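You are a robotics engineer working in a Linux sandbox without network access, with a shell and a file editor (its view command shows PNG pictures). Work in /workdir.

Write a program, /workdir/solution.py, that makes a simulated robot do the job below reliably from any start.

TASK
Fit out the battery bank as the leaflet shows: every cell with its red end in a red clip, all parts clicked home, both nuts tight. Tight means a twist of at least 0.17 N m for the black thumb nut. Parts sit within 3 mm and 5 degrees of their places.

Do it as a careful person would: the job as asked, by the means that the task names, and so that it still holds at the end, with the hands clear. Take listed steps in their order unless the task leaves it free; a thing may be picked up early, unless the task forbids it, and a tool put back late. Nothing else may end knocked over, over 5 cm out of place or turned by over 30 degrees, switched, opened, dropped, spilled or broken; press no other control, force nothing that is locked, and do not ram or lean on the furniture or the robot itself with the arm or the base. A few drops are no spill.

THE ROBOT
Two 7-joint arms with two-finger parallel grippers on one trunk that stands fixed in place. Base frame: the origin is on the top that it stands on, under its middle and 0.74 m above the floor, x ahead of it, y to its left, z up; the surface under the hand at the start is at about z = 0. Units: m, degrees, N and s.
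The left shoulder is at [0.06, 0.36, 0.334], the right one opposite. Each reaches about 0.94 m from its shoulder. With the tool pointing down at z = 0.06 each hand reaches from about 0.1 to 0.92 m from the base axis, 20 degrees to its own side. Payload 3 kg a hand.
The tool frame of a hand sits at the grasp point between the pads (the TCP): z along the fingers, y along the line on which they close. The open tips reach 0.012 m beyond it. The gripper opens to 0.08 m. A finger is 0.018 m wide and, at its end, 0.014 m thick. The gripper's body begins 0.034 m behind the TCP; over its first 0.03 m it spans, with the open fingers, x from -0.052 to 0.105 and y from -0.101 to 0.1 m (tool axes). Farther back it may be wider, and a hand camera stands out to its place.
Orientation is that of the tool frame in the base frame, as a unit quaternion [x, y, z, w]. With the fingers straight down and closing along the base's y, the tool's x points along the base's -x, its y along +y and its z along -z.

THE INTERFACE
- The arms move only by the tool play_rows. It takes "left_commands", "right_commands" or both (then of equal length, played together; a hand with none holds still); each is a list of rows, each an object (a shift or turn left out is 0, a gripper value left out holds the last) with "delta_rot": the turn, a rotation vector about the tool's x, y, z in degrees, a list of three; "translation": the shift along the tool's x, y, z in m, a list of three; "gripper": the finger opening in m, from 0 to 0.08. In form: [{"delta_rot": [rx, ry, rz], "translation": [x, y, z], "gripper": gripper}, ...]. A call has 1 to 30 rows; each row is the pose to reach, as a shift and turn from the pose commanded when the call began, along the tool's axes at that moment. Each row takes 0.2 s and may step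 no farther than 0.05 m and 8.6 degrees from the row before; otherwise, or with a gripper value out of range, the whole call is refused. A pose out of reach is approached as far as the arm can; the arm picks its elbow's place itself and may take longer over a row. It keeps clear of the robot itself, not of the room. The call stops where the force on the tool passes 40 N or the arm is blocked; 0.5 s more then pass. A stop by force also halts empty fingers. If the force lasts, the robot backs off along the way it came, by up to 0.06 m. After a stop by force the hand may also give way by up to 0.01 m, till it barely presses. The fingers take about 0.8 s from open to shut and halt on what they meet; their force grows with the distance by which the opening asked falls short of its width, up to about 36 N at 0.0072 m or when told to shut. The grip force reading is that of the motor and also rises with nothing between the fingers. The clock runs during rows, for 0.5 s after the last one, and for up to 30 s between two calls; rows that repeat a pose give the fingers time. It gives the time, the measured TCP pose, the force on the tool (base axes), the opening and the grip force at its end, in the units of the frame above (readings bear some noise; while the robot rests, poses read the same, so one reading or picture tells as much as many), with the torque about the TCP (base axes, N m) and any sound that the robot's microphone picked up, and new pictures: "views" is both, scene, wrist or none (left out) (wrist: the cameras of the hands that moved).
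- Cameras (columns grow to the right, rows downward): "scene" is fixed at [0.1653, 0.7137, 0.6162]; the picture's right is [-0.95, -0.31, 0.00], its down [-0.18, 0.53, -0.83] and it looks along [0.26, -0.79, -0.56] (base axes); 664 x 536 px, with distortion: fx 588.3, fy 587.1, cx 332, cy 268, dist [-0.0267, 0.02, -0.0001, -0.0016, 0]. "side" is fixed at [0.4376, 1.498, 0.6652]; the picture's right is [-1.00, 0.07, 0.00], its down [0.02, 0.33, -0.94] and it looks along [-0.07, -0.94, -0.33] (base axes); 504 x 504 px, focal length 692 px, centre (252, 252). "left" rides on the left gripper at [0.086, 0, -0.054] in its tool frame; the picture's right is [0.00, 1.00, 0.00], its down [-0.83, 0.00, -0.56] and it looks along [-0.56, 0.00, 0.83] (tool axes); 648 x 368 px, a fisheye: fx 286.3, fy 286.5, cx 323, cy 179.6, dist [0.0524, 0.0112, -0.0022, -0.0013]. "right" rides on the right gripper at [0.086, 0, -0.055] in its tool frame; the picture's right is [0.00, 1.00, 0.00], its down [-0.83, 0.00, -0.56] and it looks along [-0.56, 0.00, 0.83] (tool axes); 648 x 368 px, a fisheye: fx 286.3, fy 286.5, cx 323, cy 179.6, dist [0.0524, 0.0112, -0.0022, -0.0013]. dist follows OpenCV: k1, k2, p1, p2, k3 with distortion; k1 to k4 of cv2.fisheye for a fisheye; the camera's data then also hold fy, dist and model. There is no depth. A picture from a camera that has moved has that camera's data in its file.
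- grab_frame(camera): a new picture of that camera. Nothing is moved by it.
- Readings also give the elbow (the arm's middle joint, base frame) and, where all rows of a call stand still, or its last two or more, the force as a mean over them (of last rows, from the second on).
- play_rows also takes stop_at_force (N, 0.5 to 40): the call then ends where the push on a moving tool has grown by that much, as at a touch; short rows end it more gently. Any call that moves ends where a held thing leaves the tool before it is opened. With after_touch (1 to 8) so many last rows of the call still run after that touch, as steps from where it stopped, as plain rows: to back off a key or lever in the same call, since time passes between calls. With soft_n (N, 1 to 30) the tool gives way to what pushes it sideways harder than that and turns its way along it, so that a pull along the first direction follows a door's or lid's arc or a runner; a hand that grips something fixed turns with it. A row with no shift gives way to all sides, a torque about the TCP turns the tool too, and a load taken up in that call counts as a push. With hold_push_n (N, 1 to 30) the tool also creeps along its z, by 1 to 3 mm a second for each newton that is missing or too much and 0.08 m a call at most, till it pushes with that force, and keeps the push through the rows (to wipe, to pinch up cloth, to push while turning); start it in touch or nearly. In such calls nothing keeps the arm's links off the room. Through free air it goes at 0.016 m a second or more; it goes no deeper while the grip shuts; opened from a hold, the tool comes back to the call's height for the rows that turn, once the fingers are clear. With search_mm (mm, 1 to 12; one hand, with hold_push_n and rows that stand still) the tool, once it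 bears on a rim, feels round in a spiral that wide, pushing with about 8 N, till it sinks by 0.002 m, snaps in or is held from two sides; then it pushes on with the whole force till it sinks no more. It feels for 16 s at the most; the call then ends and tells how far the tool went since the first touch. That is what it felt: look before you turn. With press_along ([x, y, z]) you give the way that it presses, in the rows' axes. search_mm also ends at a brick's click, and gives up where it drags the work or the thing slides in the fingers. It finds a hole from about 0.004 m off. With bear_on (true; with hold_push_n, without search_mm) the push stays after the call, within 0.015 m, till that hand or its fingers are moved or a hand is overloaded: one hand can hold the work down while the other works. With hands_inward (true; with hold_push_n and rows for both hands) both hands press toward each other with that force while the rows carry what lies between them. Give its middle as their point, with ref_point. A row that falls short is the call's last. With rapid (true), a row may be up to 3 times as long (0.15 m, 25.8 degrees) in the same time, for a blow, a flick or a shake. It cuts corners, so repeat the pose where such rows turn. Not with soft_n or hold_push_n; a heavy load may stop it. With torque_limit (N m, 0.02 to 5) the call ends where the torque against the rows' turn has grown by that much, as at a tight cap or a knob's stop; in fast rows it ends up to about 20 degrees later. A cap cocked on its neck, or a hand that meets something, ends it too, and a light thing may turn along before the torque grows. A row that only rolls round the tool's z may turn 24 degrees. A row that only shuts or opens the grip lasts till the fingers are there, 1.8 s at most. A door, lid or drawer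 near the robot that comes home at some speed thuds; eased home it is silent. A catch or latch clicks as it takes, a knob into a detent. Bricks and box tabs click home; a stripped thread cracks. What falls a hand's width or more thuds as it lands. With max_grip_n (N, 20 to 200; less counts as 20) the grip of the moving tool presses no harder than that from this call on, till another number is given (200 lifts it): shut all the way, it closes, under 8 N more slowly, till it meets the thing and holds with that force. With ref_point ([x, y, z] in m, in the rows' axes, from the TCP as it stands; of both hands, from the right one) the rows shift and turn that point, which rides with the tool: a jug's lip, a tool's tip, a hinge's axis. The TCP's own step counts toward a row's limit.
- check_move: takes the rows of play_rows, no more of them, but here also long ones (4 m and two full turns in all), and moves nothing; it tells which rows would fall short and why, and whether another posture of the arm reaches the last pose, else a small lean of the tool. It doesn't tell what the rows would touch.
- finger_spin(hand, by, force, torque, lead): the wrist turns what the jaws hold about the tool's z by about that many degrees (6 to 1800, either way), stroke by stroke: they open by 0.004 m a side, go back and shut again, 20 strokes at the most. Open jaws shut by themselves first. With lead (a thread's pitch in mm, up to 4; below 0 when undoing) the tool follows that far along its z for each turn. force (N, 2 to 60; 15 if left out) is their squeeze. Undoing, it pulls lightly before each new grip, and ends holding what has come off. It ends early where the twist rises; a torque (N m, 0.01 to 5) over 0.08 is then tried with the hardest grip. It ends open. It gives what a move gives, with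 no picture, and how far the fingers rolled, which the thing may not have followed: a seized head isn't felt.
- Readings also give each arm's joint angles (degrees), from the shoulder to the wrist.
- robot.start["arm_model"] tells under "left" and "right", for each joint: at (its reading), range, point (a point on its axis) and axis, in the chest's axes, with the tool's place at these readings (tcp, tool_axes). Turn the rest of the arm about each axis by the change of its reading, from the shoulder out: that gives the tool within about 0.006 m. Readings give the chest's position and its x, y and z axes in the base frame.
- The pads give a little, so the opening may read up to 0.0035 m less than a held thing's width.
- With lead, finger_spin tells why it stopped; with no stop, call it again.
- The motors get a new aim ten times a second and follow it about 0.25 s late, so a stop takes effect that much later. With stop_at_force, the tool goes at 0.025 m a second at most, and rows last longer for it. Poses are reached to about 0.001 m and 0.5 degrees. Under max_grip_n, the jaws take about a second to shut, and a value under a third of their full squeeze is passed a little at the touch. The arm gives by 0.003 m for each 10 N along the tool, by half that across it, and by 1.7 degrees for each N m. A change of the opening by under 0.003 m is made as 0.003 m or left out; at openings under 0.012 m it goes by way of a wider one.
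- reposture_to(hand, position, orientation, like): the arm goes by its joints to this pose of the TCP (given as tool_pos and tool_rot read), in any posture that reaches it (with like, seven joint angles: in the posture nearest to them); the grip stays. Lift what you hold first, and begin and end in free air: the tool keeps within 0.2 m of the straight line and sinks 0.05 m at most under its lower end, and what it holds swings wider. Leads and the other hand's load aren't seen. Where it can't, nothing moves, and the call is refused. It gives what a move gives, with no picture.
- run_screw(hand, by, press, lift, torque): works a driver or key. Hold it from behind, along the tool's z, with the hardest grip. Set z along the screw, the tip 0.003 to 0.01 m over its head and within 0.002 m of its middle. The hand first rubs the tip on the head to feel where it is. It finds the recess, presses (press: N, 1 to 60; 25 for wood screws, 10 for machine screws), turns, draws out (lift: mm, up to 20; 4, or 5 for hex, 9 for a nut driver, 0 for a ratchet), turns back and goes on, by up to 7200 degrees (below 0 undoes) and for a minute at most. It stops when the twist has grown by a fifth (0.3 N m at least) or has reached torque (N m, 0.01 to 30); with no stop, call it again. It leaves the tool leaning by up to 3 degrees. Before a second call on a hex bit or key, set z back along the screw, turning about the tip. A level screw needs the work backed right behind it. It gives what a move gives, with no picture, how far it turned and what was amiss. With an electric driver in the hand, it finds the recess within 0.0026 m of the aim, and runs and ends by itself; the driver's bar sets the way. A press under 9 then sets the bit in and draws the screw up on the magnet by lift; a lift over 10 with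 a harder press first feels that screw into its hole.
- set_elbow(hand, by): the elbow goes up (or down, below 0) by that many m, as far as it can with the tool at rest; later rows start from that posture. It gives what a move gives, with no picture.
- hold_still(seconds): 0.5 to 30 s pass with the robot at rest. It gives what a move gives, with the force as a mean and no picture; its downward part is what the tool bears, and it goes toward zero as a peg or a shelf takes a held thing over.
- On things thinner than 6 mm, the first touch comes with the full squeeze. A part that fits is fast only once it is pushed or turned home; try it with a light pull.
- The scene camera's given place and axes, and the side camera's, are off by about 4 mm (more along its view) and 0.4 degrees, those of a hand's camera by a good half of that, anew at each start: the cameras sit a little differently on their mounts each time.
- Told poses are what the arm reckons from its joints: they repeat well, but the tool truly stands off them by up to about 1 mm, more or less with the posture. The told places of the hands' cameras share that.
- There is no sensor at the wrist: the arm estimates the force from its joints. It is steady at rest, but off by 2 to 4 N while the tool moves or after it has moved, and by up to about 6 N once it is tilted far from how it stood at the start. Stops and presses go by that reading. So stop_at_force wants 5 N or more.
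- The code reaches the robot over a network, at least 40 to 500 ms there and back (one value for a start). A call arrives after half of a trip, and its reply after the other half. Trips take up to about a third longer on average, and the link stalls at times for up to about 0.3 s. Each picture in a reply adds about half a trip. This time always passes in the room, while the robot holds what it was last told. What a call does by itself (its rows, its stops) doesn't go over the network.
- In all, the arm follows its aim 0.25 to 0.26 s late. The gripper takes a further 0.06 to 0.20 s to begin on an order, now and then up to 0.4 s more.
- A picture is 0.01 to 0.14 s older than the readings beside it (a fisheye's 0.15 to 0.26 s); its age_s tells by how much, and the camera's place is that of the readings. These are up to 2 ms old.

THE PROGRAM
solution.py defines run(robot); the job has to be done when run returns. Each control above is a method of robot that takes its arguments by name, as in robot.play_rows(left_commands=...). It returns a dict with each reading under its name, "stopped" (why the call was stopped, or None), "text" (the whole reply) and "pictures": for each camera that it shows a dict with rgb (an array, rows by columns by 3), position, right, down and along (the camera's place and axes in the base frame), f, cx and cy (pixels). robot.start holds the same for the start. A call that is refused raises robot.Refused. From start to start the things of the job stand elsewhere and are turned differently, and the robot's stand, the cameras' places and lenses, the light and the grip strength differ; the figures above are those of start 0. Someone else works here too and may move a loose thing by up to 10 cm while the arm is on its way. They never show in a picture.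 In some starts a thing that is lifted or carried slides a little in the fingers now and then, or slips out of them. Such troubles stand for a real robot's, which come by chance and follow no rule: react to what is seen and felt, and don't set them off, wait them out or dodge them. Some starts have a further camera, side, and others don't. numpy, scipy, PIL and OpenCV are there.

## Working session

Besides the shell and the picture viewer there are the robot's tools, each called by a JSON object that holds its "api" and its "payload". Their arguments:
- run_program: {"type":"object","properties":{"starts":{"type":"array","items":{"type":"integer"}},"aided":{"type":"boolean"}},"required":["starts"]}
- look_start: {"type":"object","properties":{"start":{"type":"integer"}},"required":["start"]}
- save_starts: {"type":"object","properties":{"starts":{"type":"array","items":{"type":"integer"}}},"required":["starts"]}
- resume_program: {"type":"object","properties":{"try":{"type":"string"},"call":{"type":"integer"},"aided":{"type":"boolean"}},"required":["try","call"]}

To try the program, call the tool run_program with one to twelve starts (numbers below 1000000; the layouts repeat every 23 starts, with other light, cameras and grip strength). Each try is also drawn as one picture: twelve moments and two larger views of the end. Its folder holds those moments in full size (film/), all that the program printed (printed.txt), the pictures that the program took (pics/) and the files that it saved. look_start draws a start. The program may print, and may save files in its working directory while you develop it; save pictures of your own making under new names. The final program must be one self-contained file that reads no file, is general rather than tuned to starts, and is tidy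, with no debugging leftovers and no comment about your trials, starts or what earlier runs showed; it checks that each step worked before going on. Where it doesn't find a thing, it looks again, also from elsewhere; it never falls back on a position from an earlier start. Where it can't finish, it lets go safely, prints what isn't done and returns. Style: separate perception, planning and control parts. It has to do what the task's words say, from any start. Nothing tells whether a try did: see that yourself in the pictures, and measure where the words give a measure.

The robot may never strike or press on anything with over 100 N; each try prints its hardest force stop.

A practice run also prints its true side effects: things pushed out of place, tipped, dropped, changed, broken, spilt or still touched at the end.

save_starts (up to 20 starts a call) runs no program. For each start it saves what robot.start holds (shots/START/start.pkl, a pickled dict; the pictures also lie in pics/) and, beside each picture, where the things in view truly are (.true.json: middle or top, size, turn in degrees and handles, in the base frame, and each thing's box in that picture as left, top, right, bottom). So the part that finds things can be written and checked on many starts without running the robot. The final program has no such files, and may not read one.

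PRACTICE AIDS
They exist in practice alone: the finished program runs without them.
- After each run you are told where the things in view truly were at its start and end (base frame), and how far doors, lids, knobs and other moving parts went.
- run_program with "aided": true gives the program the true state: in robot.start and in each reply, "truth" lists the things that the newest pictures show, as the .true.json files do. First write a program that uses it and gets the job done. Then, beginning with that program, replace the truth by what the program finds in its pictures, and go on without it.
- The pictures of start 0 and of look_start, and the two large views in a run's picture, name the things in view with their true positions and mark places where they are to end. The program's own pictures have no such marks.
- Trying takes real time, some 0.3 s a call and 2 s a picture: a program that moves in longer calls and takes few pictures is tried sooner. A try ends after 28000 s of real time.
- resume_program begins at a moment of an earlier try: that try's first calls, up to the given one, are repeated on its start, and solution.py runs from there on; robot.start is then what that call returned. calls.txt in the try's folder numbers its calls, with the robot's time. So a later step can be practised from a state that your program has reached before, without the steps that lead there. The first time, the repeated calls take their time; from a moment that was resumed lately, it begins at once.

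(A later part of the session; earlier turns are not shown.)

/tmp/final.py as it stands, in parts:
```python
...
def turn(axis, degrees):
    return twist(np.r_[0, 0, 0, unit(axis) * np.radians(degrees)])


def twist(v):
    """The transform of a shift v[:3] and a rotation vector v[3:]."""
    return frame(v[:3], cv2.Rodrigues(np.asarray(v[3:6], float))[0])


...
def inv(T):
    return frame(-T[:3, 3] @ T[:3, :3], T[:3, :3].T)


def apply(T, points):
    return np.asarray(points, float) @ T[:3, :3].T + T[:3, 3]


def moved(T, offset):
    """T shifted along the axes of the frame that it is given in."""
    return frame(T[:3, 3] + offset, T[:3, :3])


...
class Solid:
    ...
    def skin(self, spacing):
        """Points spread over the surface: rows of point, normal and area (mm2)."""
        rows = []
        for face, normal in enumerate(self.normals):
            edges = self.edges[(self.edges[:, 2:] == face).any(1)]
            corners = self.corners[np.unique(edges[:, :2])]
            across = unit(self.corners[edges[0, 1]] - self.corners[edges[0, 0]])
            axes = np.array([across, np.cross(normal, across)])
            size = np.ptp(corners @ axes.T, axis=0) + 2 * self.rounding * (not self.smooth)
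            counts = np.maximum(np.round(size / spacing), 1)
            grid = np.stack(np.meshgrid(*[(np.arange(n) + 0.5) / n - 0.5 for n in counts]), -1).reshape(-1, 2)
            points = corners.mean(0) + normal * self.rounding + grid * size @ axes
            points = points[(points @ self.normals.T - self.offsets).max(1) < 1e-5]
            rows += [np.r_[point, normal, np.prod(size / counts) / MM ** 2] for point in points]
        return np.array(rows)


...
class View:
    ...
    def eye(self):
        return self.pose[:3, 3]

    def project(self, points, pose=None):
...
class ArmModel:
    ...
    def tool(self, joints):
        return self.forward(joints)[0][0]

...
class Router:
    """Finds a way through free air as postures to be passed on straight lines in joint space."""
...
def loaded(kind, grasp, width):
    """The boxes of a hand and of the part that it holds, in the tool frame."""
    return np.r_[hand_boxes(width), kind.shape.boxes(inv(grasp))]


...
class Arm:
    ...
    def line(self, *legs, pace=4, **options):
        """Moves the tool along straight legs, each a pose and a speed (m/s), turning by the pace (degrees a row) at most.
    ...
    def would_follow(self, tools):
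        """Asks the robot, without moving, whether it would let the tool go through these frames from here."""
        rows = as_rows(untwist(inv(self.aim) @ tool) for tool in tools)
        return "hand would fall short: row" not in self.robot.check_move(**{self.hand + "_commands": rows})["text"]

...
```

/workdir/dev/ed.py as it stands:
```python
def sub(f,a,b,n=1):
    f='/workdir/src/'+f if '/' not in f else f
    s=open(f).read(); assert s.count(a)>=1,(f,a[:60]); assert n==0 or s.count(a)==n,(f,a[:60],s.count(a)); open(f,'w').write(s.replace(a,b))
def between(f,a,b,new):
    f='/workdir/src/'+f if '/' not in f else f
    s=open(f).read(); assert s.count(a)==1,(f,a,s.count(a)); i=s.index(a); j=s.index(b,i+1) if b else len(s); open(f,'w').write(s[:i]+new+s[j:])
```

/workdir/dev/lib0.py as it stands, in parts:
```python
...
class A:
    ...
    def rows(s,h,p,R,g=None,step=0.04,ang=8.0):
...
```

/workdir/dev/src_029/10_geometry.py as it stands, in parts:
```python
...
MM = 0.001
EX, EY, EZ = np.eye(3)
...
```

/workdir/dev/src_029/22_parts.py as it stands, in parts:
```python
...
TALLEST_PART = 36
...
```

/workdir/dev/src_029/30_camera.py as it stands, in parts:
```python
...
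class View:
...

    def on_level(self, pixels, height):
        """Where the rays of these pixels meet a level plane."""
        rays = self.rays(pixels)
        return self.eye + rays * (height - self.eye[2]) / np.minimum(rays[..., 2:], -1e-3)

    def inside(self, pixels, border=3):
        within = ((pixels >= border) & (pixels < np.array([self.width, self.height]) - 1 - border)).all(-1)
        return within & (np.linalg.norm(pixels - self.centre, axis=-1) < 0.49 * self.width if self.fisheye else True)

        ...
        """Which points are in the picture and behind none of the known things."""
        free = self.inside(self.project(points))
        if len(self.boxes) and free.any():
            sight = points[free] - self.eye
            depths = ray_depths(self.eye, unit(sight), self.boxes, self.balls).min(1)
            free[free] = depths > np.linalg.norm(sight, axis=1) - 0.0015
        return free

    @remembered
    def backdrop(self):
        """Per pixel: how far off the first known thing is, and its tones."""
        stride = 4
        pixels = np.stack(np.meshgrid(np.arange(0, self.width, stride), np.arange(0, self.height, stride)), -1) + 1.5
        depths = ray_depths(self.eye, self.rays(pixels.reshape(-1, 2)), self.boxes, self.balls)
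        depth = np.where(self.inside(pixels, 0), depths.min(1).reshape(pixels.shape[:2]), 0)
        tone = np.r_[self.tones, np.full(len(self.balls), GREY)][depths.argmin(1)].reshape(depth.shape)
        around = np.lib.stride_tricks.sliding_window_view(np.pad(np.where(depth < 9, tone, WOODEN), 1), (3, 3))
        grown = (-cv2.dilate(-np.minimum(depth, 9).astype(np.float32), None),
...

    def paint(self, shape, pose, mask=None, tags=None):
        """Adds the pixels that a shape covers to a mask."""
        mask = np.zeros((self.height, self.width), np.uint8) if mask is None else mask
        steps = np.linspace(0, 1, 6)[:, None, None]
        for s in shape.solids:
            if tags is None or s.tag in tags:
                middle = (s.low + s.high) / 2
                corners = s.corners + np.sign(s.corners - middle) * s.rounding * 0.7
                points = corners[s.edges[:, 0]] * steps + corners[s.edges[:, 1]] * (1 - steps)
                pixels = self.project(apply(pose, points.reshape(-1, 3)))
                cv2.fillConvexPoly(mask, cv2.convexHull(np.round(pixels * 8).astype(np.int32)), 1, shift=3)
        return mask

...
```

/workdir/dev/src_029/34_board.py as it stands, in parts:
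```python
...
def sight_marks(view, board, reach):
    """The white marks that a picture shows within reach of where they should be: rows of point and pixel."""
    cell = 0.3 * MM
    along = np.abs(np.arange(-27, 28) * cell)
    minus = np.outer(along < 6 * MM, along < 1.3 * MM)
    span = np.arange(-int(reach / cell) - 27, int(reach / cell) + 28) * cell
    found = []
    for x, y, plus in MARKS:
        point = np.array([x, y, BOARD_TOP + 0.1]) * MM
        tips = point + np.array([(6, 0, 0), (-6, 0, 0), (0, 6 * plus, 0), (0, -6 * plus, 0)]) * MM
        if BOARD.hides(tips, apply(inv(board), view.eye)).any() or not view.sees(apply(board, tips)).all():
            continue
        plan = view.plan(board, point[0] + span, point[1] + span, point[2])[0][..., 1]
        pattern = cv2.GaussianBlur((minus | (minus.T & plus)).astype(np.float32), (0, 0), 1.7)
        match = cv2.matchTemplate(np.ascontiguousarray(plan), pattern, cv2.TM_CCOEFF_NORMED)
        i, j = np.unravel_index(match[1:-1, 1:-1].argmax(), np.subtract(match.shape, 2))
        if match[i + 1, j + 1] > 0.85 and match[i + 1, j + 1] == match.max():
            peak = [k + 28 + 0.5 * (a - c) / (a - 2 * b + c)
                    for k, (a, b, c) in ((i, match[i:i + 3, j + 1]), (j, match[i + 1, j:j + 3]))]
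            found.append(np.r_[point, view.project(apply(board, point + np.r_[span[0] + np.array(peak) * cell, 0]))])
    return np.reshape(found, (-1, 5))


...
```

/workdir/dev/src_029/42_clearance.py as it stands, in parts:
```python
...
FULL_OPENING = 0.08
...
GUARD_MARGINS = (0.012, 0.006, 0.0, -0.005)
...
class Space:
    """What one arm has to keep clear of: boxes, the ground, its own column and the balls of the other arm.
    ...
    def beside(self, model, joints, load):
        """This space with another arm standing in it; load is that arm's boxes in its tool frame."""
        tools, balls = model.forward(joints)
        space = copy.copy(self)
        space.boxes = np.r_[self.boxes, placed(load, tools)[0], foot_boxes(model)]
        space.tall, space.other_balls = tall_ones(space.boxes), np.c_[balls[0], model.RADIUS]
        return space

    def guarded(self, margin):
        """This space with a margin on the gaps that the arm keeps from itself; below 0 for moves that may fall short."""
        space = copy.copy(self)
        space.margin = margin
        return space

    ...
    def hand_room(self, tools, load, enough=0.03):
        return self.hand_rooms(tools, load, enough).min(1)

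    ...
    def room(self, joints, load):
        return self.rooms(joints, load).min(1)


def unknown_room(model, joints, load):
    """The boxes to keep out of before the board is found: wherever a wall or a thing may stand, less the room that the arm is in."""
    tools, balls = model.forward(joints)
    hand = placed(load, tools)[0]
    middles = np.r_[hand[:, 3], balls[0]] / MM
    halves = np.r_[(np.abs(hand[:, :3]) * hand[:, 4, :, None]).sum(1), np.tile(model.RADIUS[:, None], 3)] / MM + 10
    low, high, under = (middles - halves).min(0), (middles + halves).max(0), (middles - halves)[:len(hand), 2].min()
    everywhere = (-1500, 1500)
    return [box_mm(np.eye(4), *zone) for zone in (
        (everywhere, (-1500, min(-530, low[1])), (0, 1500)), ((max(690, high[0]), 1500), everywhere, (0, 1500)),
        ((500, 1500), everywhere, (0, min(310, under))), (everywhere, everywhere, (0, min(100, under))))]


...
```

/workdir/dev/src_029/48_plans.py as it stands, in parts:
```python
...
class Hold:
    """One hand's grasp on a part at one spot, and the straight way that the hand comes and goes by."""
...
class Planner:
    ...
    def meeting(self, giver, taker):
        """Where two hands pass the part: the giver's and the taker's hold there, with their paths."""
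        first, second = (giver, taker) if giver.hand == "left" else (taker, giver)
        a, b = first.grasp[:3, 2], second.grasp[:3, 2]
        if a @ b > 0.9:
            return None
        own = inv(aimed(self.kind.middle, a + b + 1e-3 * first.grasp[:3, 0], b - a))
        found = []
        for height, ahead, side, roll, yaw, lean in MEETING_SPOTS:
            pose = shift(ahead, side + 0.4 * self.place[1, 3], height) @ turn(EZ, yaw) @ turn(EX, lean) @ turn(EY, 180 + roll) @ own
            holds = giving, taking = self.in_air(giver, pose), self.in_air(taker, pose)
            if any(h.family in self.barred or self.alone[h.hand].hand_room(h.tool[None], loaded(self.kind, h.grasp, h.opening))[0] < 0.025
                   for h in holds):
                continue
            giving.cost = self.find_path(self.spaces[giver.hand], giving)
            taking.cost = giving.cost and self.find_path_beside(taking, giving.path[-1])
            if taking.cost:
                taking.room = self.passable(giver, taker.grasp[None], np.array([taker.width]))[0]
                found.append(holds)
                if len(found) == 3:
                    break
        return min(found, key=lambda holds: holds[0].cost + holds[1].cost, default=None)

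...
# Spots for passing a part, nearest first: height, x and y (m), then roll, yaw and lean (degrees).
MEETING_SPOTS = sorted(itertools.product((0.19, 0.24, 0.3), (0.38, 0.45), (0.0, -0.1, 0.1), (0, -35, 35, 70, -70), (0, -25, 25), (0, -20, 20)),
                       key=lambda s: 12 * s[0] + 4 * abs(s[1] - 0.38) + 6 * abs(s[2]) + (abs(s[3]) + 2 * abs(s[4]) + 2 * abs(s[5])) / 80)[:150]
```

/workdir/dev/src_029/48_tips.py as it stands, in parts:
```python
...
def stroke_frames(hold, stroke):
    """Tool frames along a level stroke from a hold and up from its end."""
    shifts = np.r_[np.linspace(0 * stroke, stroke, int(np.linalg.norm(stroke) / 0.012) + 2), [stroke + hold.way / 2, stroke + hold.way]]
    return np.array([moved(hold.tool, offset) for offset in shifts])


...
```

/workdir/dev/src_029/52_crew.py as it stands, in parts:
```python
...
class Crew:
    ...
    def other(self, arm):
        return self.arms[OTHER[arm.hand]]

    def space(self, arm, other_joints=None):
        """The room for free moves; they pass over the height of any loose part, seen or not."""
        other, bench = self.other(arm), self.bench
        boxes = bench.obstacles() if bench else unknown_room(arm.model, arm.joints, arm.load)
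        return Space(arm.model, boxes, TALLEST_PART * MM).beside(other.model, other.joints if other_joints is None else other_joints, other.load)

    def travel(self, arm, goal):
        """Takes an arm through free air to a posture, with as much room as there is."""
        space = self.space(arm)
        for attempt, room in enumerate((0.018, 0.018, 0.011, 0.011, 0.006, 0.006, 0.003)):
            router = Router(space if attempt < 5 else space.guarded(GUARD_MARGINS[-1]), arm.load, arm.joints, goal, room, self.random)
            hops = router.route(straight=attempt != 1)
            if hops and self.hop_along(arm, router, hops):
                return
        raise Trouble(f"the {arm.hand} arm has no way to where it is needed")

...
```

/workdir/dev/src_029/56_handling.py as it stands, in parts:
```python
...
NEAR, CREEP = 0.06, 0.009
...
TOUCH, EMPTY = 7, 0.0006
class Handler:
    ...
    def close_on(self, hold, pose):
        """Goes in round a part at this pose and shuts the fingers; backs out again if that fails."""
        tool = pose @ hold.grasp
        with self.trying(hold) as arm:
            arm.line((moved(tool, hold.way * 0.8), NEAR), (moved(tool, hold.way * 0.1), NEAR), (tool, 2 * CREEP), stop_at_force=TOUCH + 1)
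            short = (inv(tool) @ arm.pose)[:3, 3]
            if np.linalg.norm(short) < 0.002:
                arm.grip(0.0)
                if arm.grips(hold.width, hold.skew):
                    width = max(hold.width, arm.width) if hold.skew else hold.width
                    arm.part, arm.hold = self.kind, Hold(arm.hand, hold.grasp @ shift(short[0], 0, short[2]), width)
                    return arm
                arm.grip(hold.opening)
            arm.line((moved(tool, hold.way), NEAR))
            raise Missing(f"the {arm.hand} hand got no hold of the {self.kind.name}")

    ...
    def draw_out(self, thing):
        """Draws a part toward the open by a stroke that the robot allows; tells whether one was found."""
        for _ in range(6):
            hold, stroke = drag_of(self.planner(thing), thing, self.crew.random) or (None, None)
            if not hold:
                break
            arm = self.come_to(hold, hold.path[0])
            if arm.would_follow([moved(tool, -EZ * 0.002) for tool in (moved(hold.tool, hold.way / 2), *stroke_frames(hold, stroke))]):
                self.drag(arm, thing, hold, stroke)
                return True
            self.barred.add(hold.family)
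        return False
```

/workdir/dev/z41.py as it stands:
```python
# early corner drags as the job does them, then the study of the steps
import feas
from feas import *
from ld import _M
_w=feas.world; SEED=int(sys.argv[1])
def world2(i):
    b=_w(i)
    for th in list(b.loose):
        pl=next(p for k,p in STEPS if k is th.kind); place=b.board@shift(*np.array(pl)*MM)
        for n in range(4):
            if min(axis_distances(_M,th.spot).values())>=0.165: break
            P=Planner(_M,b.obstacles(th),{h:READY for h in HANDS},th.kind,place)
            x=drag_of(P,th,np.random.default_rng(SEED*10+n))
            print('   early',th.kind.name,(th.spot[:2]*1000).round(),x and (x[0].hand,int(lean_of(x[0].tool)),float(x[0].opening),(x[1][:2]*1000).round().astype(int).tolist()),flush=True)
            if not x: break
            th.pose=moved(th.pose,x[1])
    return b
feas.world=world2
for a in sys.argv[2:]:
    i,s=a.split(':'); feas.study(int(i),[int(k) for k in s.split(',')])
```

```bash
cd /workdir/dev; export OMP_NUM_THREADS=1 OPENBLAS_NUM_THREADS=1; sed -n 104,116p ../src/34_board.py; sed -n 122,136p ../src/36_poses.py; grep -n "^[A-Z_, ]*_[, ].*=" ../src/*.py | head; grep -n "\.edges" ../src/*.py
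python - <<'EOF'
from ed import *
between('30_camera.py','    def on_level(','    def inside(','')
between('30_camera.py','    def paint(','    @remembered\n    def gradients','')
sub('42_clearance.py','"""The boxes to keep out of before the board is found: wherever a wall or a thing may stand, less the room that the arm is in."""','"""The boxes to keep out of before the board is found: wherever a wall or a thing may stand, but for the arm\'s own room."""')
sub('48_plans.py','''            if any(h.family in self.barred or self.alone[h.hand].hand_room(h.tool[None], loaded(self.kind, h.grasp, h.opening))[0] < 0.025
                   for h in holds):''','''            rooms = (self.alone[h.hand].hand_room(h.tool[None], loaded(self.kind, h.grasp, h.opening))[0] for h in holds)
            if any(hold.family in self.barred or room < 0.025 for hold, room in zip(holds, rooms)):''')
between('48_plans.py','MEETING_SPOTS = sorted(',None,'''MEETING_SPOTS = sorted(
    itertools.product((0.19, 0.24, 0.3), (0.38, 0.45), (0.0, -0.1, 0.1), (0, -35, 35, 70, -70), (0, -25, 25), (0, -20, 20)),
    key=lambda s: 12 * s[0] + 4 * abs(s[1] - 0.38) + 6 * abs(s[2]) + (abs(s[3]) + 2 * abs(s[4]) + 2 * abs(s[5])) / 80)[:150]
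''')
sub('48_tips.py','''    shifts = np.r_[np.linspace(0 * stroke, stroke, int(np.linalg.norm(stroke) / 0.012) + 2), [stroke + hold.way / 2, stroke + hold.way]]
    return np.array([moved(hold.tool, offset) for offset in shifts])''','''    level = np.linspace(0 * stroke, stroke, int(np.linalg.norm(stroke) / 0.012) + 2)
    return np.array([moved(hold.tool, offset) for offset in (*level, stroke + hold.way / 2, stroke + hold.way)])''')
sub('48_tips.py','''    found = []
    for k in np.argsort(cramped + 9 * (gaps < 0.004))[:150]:
        hold = Hold(held.hand, held.grasp, held.width, 0, poses[k] @ held.grasp, min(held.width + 0.012, FULL_OPENING), (EZ * 0.06,))''','''    found, opening = [], min(held.width + 0.012, FULL_OPENING)
    for k in np.argsort(cramped + 9 * (gaps < 0.004))[:150]:
        hold = Hold(held.hand, held.grasp, held.width, 0, poses[k] @ held.grasp, opening, (EZ * 0.06,))''')
sub('52_crew.py','''        return Space(arm.model, boxes, TALLEST_PART * MM).beside(other.model, other.joints if other_joints is None else other_joints, other.load)''','''        joints = other.joints if other_joints is None else other_joints
        return Space(arm.model, boxes, TALLEST_PART * MM).beside(other.model, joints, other.load)''')
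sub('52_crew.py','''            router = Router(space if attempt < 5 else space.guarded(GUARD_MARGINS[-1]), arm.load, arm.joints, goal, room, self.random)''','''            margin = 0.0 if attempt < 5 else GUARD_MARGINS[-1]
            router = Router(space.guarded(margin), arm.load, arm.joints, goal, room, self.random)''')
sub('56_handling.py','''            arm.line((moved(tool, hold.way * 0.8), NEAR), (moved(tool, hold.way * 0.1), NEAR), (tool, 2 * CREEP), stop_at_force=TOUCH + 1)''','''            arm.line((moved(tool, hold.way * 0.8), NEAR), (moved(tool, hold.way * 0.1), NEAR), (tool, 2 * CREEP),
                     stop_at_force=TOUCH + 1)''')
sub('56_handling.py','''            if arm.would_follow([moved(tool, -EZ * 0.002) for tool in (moved(hold.tool, hold.way / 2), *stroke_frames(hold, stroke))]):''','''            tools = moved(hold.tool, hold.way / 2), *stroke_frames(hold, stroke)
            if arm.would_follow([moved(tool, -EZ * 0.002) for tool in tools]):''')
EOF
sed -n 70,125p ../src/30_camera.py
```

```text
    def unpack(scaled):
        v = scaled * spreads
        cameras = {hand: mounts[hand] @ twist(change) for hand, change in zip(HANDS, v[3:15].reshape(2, 6))}
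        return board @ twist(np.r_[v[:2], 0, 0, 0, v[2]]), cameras, v[15:].reshape(-1, 6)

    def misses(scaled):
        pose, cameras, wobbles = unpack(scaled)
        rows = [(view.project(apply(pose, seen[:, :3]), view.tool @ cameras[view.hand] @ twist(wobble)) - seen[:, 3:]).ravel() / 0.15
                for view, seen, wobble in zip(views, sightings, wobbles)]
        for hand, camera in cameras.items():
            rays = pad_rays[hand] @ camera[:3, :3].T
            points = camera[:3, 3] + rays * (PAD_FRONT * MM - camera[0, 3]) / rays[:, :1]
            rows.append((points[np.arange(len(points)), pads[hand][:, 2].astype(int)] - pads[hand][:, 3]) / 0.00015)
        else:
            frames[:, :3, :3] = Rotation.random(count, random).as_matrix()
        frames[:, :2, 3] = spot[:2] + random.normal(size=(count, 2)) * 0.005
        frames[:, 2, 3] = random.choice([0, level, level, level + 0.01, 0.017], count) - (frames[:, 2, :3] @ corners.T).min(1)
        frames = frames[np.argsort(-plausible(frames))[:count // 25]]
        frames, merits = climb(plausible, frames, random, 12, 0.004, 18, EZ if axis < 3 else None)
        poses.append((merits[0], frames[0]))
    pivot = frame(kind.sketch[0].middle)
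    frames = np.array([pose @ flip for _, pose in poses for flip in (np.eye(4), pivot @ turn(EZ, 180) @ inv(pivot))[:len(kind.sketch)]])
    frames, merits = climb(plausible, frames, random, 14, 0.003, 12)
    poses += list(zip(merits, frames))[:2]
    best = max(value for value, _ in poses)
    return [pose @ frame(-kind.middle) for value, pose in poses if value >= best - 0.35 * abs(best)]


../src/32_fit.py:66:            _, points, pixels, normals, outline = edge_samples(view, shape, seen, tags)
../src/32_fit.py:97:        _, _, pixels, normals, outline = edge_samples(view, shape, pose, tags)
../src/52_crew.py:81:                _, posture, arm = min(options, key=lambda option: option[0])
../src/20_shapes.py:19:        self.edges = np.array([row for i in range(n) for row in (
../src/20_shapes.py:30:            edges = self.edges[(self.edges[:, 2:] == face).any(1)]
../src/20_shapes.py:66:            for a, b, left, right in s.edges:
../src/30_camera.py:132:                points = corners[s.edges[:, 0]] * steps + corners[s.edges[:, 1]] * (1 - steps)
../src/32_fit.py:120:    sense = facing[:, solid.edges[:, 2]] - facing[:, solid.edges[:, 3]]
../src/32_fit.py:123:    a, b = pixels[which, solid.edges[edge, 0]], pixels[which, solid.edges[edge, 1]]
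    def rays(self, pixels):
        """Unit directions (base frame) of a hand camera's pixels."""
        plane = (np.asarray(pixels, float) - self.centre) / self.focal
        r = np.linalg.norm(plane, axis=-1, keepdims=True) + 1e-12
        angle, k = r, self.dist
        for _ in range(6):
            a2 = angle * angle
            angle = r / (1 + a2 * (k[0] + a2 * (k[1] + a2 * (k[2] + a2 * k[3]))))
        return np.concatenate([plane / r * np.sin(angle), np.cos(angle)], -1) @ self.pose[:3, :3].T

    def inside(self, pixels, border=3):
        within = ((pixels >= border) & (pixels < np.array([self.width, self.height]) - 1 - border)).all(-1)
        return within & (np.linalg.norm(pixels - self.centre, axis=-1) < 0.49 * self.width if self.fisheye else True)

    def sees(self, points):
        """Which points are in the picture and behind none of the known things."""
        free = self.inside(self.project(points))
        if len(self.boxes) and free.any():
            sight = points[free] - self.eye
            depths = ray_depths(self.eye, unit(sight), self.boxes, self.balls).min(1)
            free[free] = depths > np.linalg.norm(sight, axis=1) - 0.0015
        return free

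    @remembered
    def backdrop(self):
        """Per pixel: how far off the first known thing is, and its tones."""
        stride = 4
        pixels = np.stack(np.meshgrid(np.arange(0, self.width, stride), np.arange(0, self.height, stride)), -1) + 1.5
        depths = ray_depths(self.eye, self.rays(pixels.reshape(-1, 2)), self.boxes, self.balls)
        depth = np.where(self.inside(pixels, 0), depths.min(1).reshape(pixels.shape[:2]), 0)
        tone = np.r_[self.tones, np.full(len(self.balls), GREY)][depths.argmin(1)].reshape(depth.shape)
        around = np.lib.stride_tricks.sliding_window_view(np.pad(np.where(depth < 9, tone, WOODEN), 1), (3, 3))
        grown = (-cv2.dilate(-np.minimum(depth, 9).astype(np.float32), None),
                 np.bitwise_or.reduce(around, axis=(2, 3)).astype(np.uint16))
        return [cv2.resize(a, (self.width, self.height), interpolation=cv2.INTER_NEAREST) for a in grown]

    def sample(self, pixels, image=None):
        image = self.rgb if image is None else image
        flat = pixels.reshape(-1, 2).astype(np.float32)
        grid = np.r_[flat, np.zeros((-len(flat) % 1024, 2), np.float32)].reshape(-1, 1024, 2)
        values = cv2.remap(image, grid, None, cv2.INTER_LINEAR, borderMode=cv2.BORDER_REPLICATE)
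        return values.reshape((-1,) + image.shape[2:])[:len(flat)].reshape(pixels.shape[:-1] + image.shape[2:])

    def plan(self, pose, xs, ys, height, image=None):
        """The picture laid out on a level grid of the given frame, and where it is valid."""
        grid = np.stack(np.broadcast_arrays(xs[:, None], ys[None, :], height), -1)
        pixels = self.project(apply(pose, grid))
        return self.sample(pixels, image), self.inside(pixels)

    @remembered
    def gradients(self):
        """The colour gradients (along columns, along rows) and the level that a true edge exceeds."""
        soft = cv2.GaussianBlur(self.rgb, (0, 0), 0.8)
        gx, gy = (cv2.Scharr(soft, -1, a, b, scale=1 / 32) for a, b in ((1, 0), (0, 1)))
        grain = np.percentile(np.linalg.norm(gx, axis=2)[40:-40, 80:-80], 40)
        return gx, gy, (1.7 * grain + 0.018 * cv2.blur(soft.mean(2), (7, 7))).astype(np.float32)
```

```bash
cd /workdir/dev; export OMP_NUM_THREADS=1 OPENBLAS_NUM_THREADS=1
python - <<'EOF'
from ed import *
sub('34_board.py','''        rows = [(view.project(apply(pose, seen[:, :3]), view.tool @ cameras[view.hand] @ twist(wobble)) - seen[:, 3:]).ravel() / 0.15
                for view, seen, wobble in zip(views, sightings, wobbles)]
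''','''        rows = []
        for view, seen, wobble in zip(views, sightings, wobbles):
            pixels = view.project(apply(pose, seen[:, :3]), view.tool @ cameras[view.hand] @ twist(wobble))
            rows.append((pixels - seen[:, 3:]).ravel() / 0.15)
''')
sub('36_poses.py','''    frames = np.array([pose @ flip for _, pose in poses for flip in (np.eye(4), pivot @ turn(EZ, 180) @ inv(pivot))[:len(kind.sketch)]])
''','''    flips = (np.eye(4), pivot @ turn(EZ, 180) @ inv(pivot))[:len(kind.sketch)]
    frames = np.array([pose @ flip for _, pose in poses for flip in flips])
''')
EOF
grep -n "_ *[,=]" ../src/*.py | grep -E ":[0-9]+:[A-Z_]" | grep -E "(^|[:, ])_[, ]" ; (timeout 100 python z41.py 0 17:4,10 &) ; timeout 100 python z41.py 0 12:15; cd ..; python dev/build.py /tmp/final.py; CAP=3600 dev/pb.sh "range(18)" 1; cp -r src dev/src_030
```

```text
   early purple relay [ 162. -476.] ('right', 5, 0.08, [-90, -192])
   early yellow fuse [ 100. -202.] ('left', 7, 0.0, [89, 75])
   early cell [ 179. -254.] ('left', 16, 0.0, [-10, 59])
17 
   early orange fuse [  94. -469.] ('right', 53, 0.08, [36, -3])
   early orange fuse [ 130. -472.] ('right', 42, 0.08, [76, 0])
12 
3148 lines, longest 132
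```

{"api": "run_program", "payload": {"starts": [30,31,24,41], "aided": false}}

```text
start 30: the program ran to its end; ended at 1794 s after 720 calls; force stops 0; side effects: none; picture: runs/030_start30/film.png
truly, at the start (base frame, m): cell cover middle [0.506, -0.274, 0.011], turned -90.0 degrees; yellow fuse middle [0.421, -0.721, 0.005], turned 111.0 degrees; green fuse middle [0.553, -0.506, 0.005], turned 83.0 degrees; orange fuse middle [0.145, -0.6, 0.005], turned -176.0 degrees; blue fuse middle [0.52, -0.684, 0.005], turned 24.0 degrees; black relay middle [0.06, -0.561, 0.014], turned 169.0 degrees; purple relay middle [0.179, -0.416, 0.014], turned 162.0 degrees; volt meter middle [0.513, -0.49, 0.013], turned 81.0 degrees; charging module middle [0.329, -0.696, 0.015], turned -109.0 degrees; isolator link middle [0.462, -0.417, 0.008], turned 165.0 degrees; battery cell middle [0.167, -0.006, 0.011], turned 61.0 degrees; battery cell middle [0.215, -0.125, 0.01], turned 17.0 degrees; battery cell middle [0.34, -0.055, 0.018], turned -90.0 degrees; battery cell middle [0.378, -0.055, 0.018], turned -90.0 degrees; battery cell middle [0.416, -0.055, 0.018], turned 90.0 degrees; battery cell middle [0.454, -0.055, 0.018], turned -90.0 degrees
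truly, at the end (base frame, m): cell cover middle [0.343, -0.248, 0.059], turned -90.0 degrees; yellow fuse middle [0.257, -0.168, 0.032], turned -90.0 degrees; green fuse middle [0.257, -0.198, 0.032], turned 90.0 degrees; orange fuse middle [0.257, -0.228, 0.032], turned 90.0 degrees; blue fuse middle [0.257, -0.258, 0.032], turned -90.0 degrees; black relay middle [0.375, -0.386, 0.034], turned -90.0 degrees; purple relay middle [0.375, -0.435, 0.034], turned -90.0 degrees; volt meter middle [0.317, -0.41, 0.03], turned -90.0 degrees; charging module middle [0.257, -0.41, 0.031], turned -90.0 degrees; isolator link middle [0.257, -0.312, 0.036], turned -90.0 degrees; battery cell middle [0.379, -0.208, 0.029], turned -90.0 degrees; battery cell middle [0.307, -0.288, 0.029], turned -90.0 degrees; battery cell middle [0.343, -0.288, 0.029], turned -90.0 degrees; battery cell middle [0.379, -0.288, 0.029], turned -91.0 degrees; battery cell middle [0.307, -0.208, 0.029], turned -90.0 degrees; battery cell middle [0.343, -0.208, 0.029], turned -90.0 degrees
Trying again: the black relay is no longer where it was.
All parts are in their places and both nuts are tight.
0:83 1:42 2:28 3:44 4:36 5:35 6:37 7:263 8:274 9:129 10:78 11:76 12:58 13:78 14:109 15:90 16:79 17:92 | t 1794 pics 158 cpu 240

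start 31: the program ran to its end; ended at 2104 s after 867 calls; force stops 8, the hardest at 40 N; side effects: none; picture: runs/030_start31/film.png
truly, at the start (base frame, m): cell cover middle [0.486, -0.39, 0.011], turned -92.0 degrees; yellow fuse middle [0.117, -0.647, 0.005], turned -92.0 degrees; green fuse middle [0.069, -0.554, 0.005], turned -178.0 degrees; orange fuse middle [0.174, -0.766, 0.005], turned -20.0 degrees; blue fuse middle [0.364, -0.767, 0.005], turned 94.0 degrees; black relay middle [0.194, -0.463, 0.014], turned 44.0 degrees; purple relay middle [0.436, -0.758, 0.014], turned 157.0 degrees; volt meter middle [0.518, -0.62, 0.013], turned -125.0 degrees; charging module middle [0.367, -0.586, 0.014], turned 180.0 degrees; isolator link middle [0.546, -0.719, 0.008], turned -106.0 degrees; battery cell middle [0.119, -0.209, 0.011], turned 19.0 degrees; battery cell middle [0.3, -0.155, 0.018], turned 90.0 degrees; battery cell middle [0.34, -0.155, 0.018], turned -90.0 degrees; battery cell middle [0.378, -0.155, 0.018], turned -90.0 degrees; battery cell middle [0.416, -0.155, 0.018], turned 90.0 degrees; battery cell middle [0.507, -0.183, 0.011], turned 64.0 degrees
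truly, at the end (base frame, m): cell cover middle [0.343, -0.349, 0.059], turned -90.0 degrees; yellow fuse middle [0.257, -0.268, 0.032], turned -90.0 degrees; green fuse middle [0.258, -0.298, 0.032], turned -90.0 degrees; orange fuse middle [0.257, -0.328, 0.032], turned -90.0 degrees; blue fuse middle [0.257, -0.358, 0.032], turned -90.0 degrees; black relay middle [0.375, -0.486, 0.034], turned -90.0 degrees; purple relay middle [0.375, -0.534, 0.034], turned -91.0 degrees; volt meter middle [0.317, -0.51, 0.03], turned -90.0 degrees; charging module middle [0.257, -0.51, 0.031], turned -90.0 degrees; isolator link middle [0.257, -0.412, 0.036], turned -90.0 degrees; battery cell middle [0.379, -0.308, 0.028], turned -90.0 degrees; battery cell middle [0.379, -0.388, 0.029], turned -90.0 degrees; battery cell middle [0.307, -0.388, 0.029], turned -90.0 degrees; battery cell middle [0.343, -0.388, 0.029], turned -90.0 degrees; battery cell middle [0.307, -0.308, 0.029], turned -90.0 degrees; battery cell middle [0.343, -0.308, 0.029], turned -90.0 degrees
Trying again: the left hand got no hold of the cell.
Trying again: the right hand was stopped in turning the nut.
Trying again: the right hand was stopped in turning the nut.
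Trying again: the right hand was stopped in turning the nut.
Trying again: the right hand was stopped in turning the nut.
Trying again: the right hand was stopped in turning the nut.
Trying again: the right hand was stopped in turning the nut.
Trying again: the right hand was stopped in turning the nut.
All parts are in their places and both nuts are tight.
0:39 1:45 2:38 3:46 4:50 5:36 6:35 7:466 8:345 9:163 10:85 11:112 12:41 13:68 14:132 15:80 16:78 17:115 | t 2104 pics 169 cpu 271

start 24: the program ran to its end; ended at 1972 s after 792 calls; force stops 3, the hardest at 40 N; side effects: none; picture: runs/030_start24/film.png
truly, at the start (base frame, m): cell cover middle [0.493, -0.07, 0.011], turned -90.0 degrees; yellow fuse middle [0.082, -0.139, 0.005], turned 42.0 degrees; green fuse middle [0.456, -0.235, 0.005], turned -108.0 degrees; orange fuse middle [0.304, -0.496, 0.005], turned 166.0 degrees; blue fuse middle [0.155, -0.171, 0.005], turned -177.0 degrees; black relay middle [0.539, -0.336, 0.014], turned 37.0 degrees; purple relay middle [0.143, -0.098, 0.014], turned -82.0 degrees; volt meter middle [0.603, -0.414, 0.014], turned -108.0 degrees; charging module middle [0.438, -0.472, 0.015], turned 53.0 degrees; isolator link middle [0.203, -0.408, 0.008], turned -142.0 degrees; battery cell middle [0.171, 0.183, 0.011], turned 151.0 degrees; battery cell middle [0.3, 0.145, 0.018], turned 90.0 degrees; battery cell middle [0.34, 0.145, 0.018], turned -90.0 degrees; battery cell middle [0.378, 0.145, 0.018], turned -90.0 degrees; battery cell middle [0.416, 0.145, 0.018], turned 90.0 degrees; battery cell middle [0.54, 0.129, 0.011], turned -135.0 degrees
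truly, at the end (base frame, m): cell cover middle [0.343, -0.047, 0.059], turned -90.0 degrees; yellow fuse middle [0.257, 0.032, 0.032], turned -90.0 degrees; green fuse middle [0.257, 0.002, 0.032], turned -90.0 degrees; orange fuse middle [0.257, -0.028, 0.032], turned 90.0 degrees; blue fuse middle [0.257, -0.058, 0.032], turned 90.0 degrees; black relay middle [0.375, -0.186, 0.034], turned -90.0 degrees; purple relay middle [0.376, -0.235, 0.034], turned -90.0 degrees; volt meter middle [0.317, -0.21, 0.03], turned -90.0 degrees; charging module middle [0.257, -0.21, 0.031], turned -90.0 degrees; isolator link middle [0.257, -0.112, 0.036], turned -90.0 degrees; battery cell middle [0.343, -0.008, 0.029], turned -90.0 degrees; battery cell middle [0.379, -0.088, 0.029], turned -90.0 degrees; battery cell middle [0.343, -0.088, 0.029], turned -90.0 degrees; battery cell middle [0.307, -0.088, 0.029], turned -90.0 degrees; battery cell middle [0.307, -0.008, 0.029], turned -90.0 degrees; battery cell middle [0.379, -0.008, 0.029], turned -90.0 degrees
All parts are in their places and both nuts are tight.
0:38 1:34 2:35 3:37 4:98 5:59 6:37 7:271 8:308 9:94 10:83 11:54 12:69 13:102 14:102 15:84 16:114 17:83 | t 1972 pics 173 cpu 249

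start 41: the program ran to its end; ended at 1778 s after 710 calls; force stops 0; side effects: none; picture: runs/030_start41/film.png
truly, at the start (base frame, m): cell cover middle [0.502, 0.016, 0.011], turned -98.0 degrees; yellow fuse middle [0.184, -0.31, 0.005], turned 75.0 degrees; green fuse middle [0.455, -0.151, 0.005], turned 26.0 degrees; orange fuse middle [0.508, -0.264, 0.005], turned 153.0 degrees; blue fuse middle [0.358, -0.391, 0.005], turned 72.0 degrees; black relay middle [0.188, -0.23, 0.014], turned 72.0 degrees; purple relay middle [0.163, -0.131, 0.014], turned 130.0 degrees; volt meter middle [0.298, -0.365, 0.013], turned 42.0 degrees; charging module middle [0.204, 0.011, 0.017], turned 22.0 degrees; isolator link middle [0.587, -0.338, 0.008], turned 51.0 degrees; battery cell middle [0.141, 0.112, 0.011], turned 120.0 degrees; battery cell middle [0.3, 0.245, 0.018], turned 90.0 degrees; battery cell middle [0.34, 0.245, 0.018], turned -90.0 degrees; battery cell middle [0.378, 0.245, 0.018], turned -90.0 degrees; battery cell middle [0.416, 0.245, 0.018], turned 90.0 degrees; battery cell middle [0.512, 0.232, 0.011], turned 84.0 degrees
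truly, at the end (base frame, m): cell cover middle [0.342, 0.051, 0.059], turned -90.0 degrees; yellow fuse middle [0.257, 0.132, 0.032], turned 90.0 degrees; green fuse middle [0.257, 0.102, 0.032], turned 90.0 degrees; orange fuse middle [0.257, 0.072, 0.032], turned 90.0 degrees; blue fuse middle [0.257, 0.042, 0.032], turned 90.0 degrees; black relay middle [0.375, -0.086, 0.034], turned -90.0 degrees; purple relay middle [0.375, -0.135, 0.034], turned -90.0 degrees; volt meter middle [0.317, -0.11, 0.03], turned -90.0 degrees; charging module middle [0.257, -0.11, 0.031], turned -90.0 degrees; isolator link middle [0.257, -0.012, 0.036], turned -90.0 degrees; battery cell middle [0.379, 0.092, 0.029], turned -90.0 degrees; battery cell middle [0.379, 0.012, 0.028], turned -90.0 degrees; battery cell middle [0.307, 0.012, 0.029], turned -90.0 degrees; battery cell middle [0.343, 0.012, 0.029], turned -90.0 degrees; battery cell middle [0.306, 0.092, 0.029], turned -90.0 degrees; battery cell middle [0.343, 0.092, 0.029], turned -90.0 degrees
Trying again: the cell has slipped out of the left hand.
Trying again: the cover is no longer where it was.
All parts are in their places and both nuts are tight.
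0:36 1:36 2:36 3:38 4:85 5:44 6:41 7:257 8:270 9:76 10:110 11:103 12:53 13:76 14:87 15:94 16:85 17:89 | t 1778 pics 160 cpu 221
```

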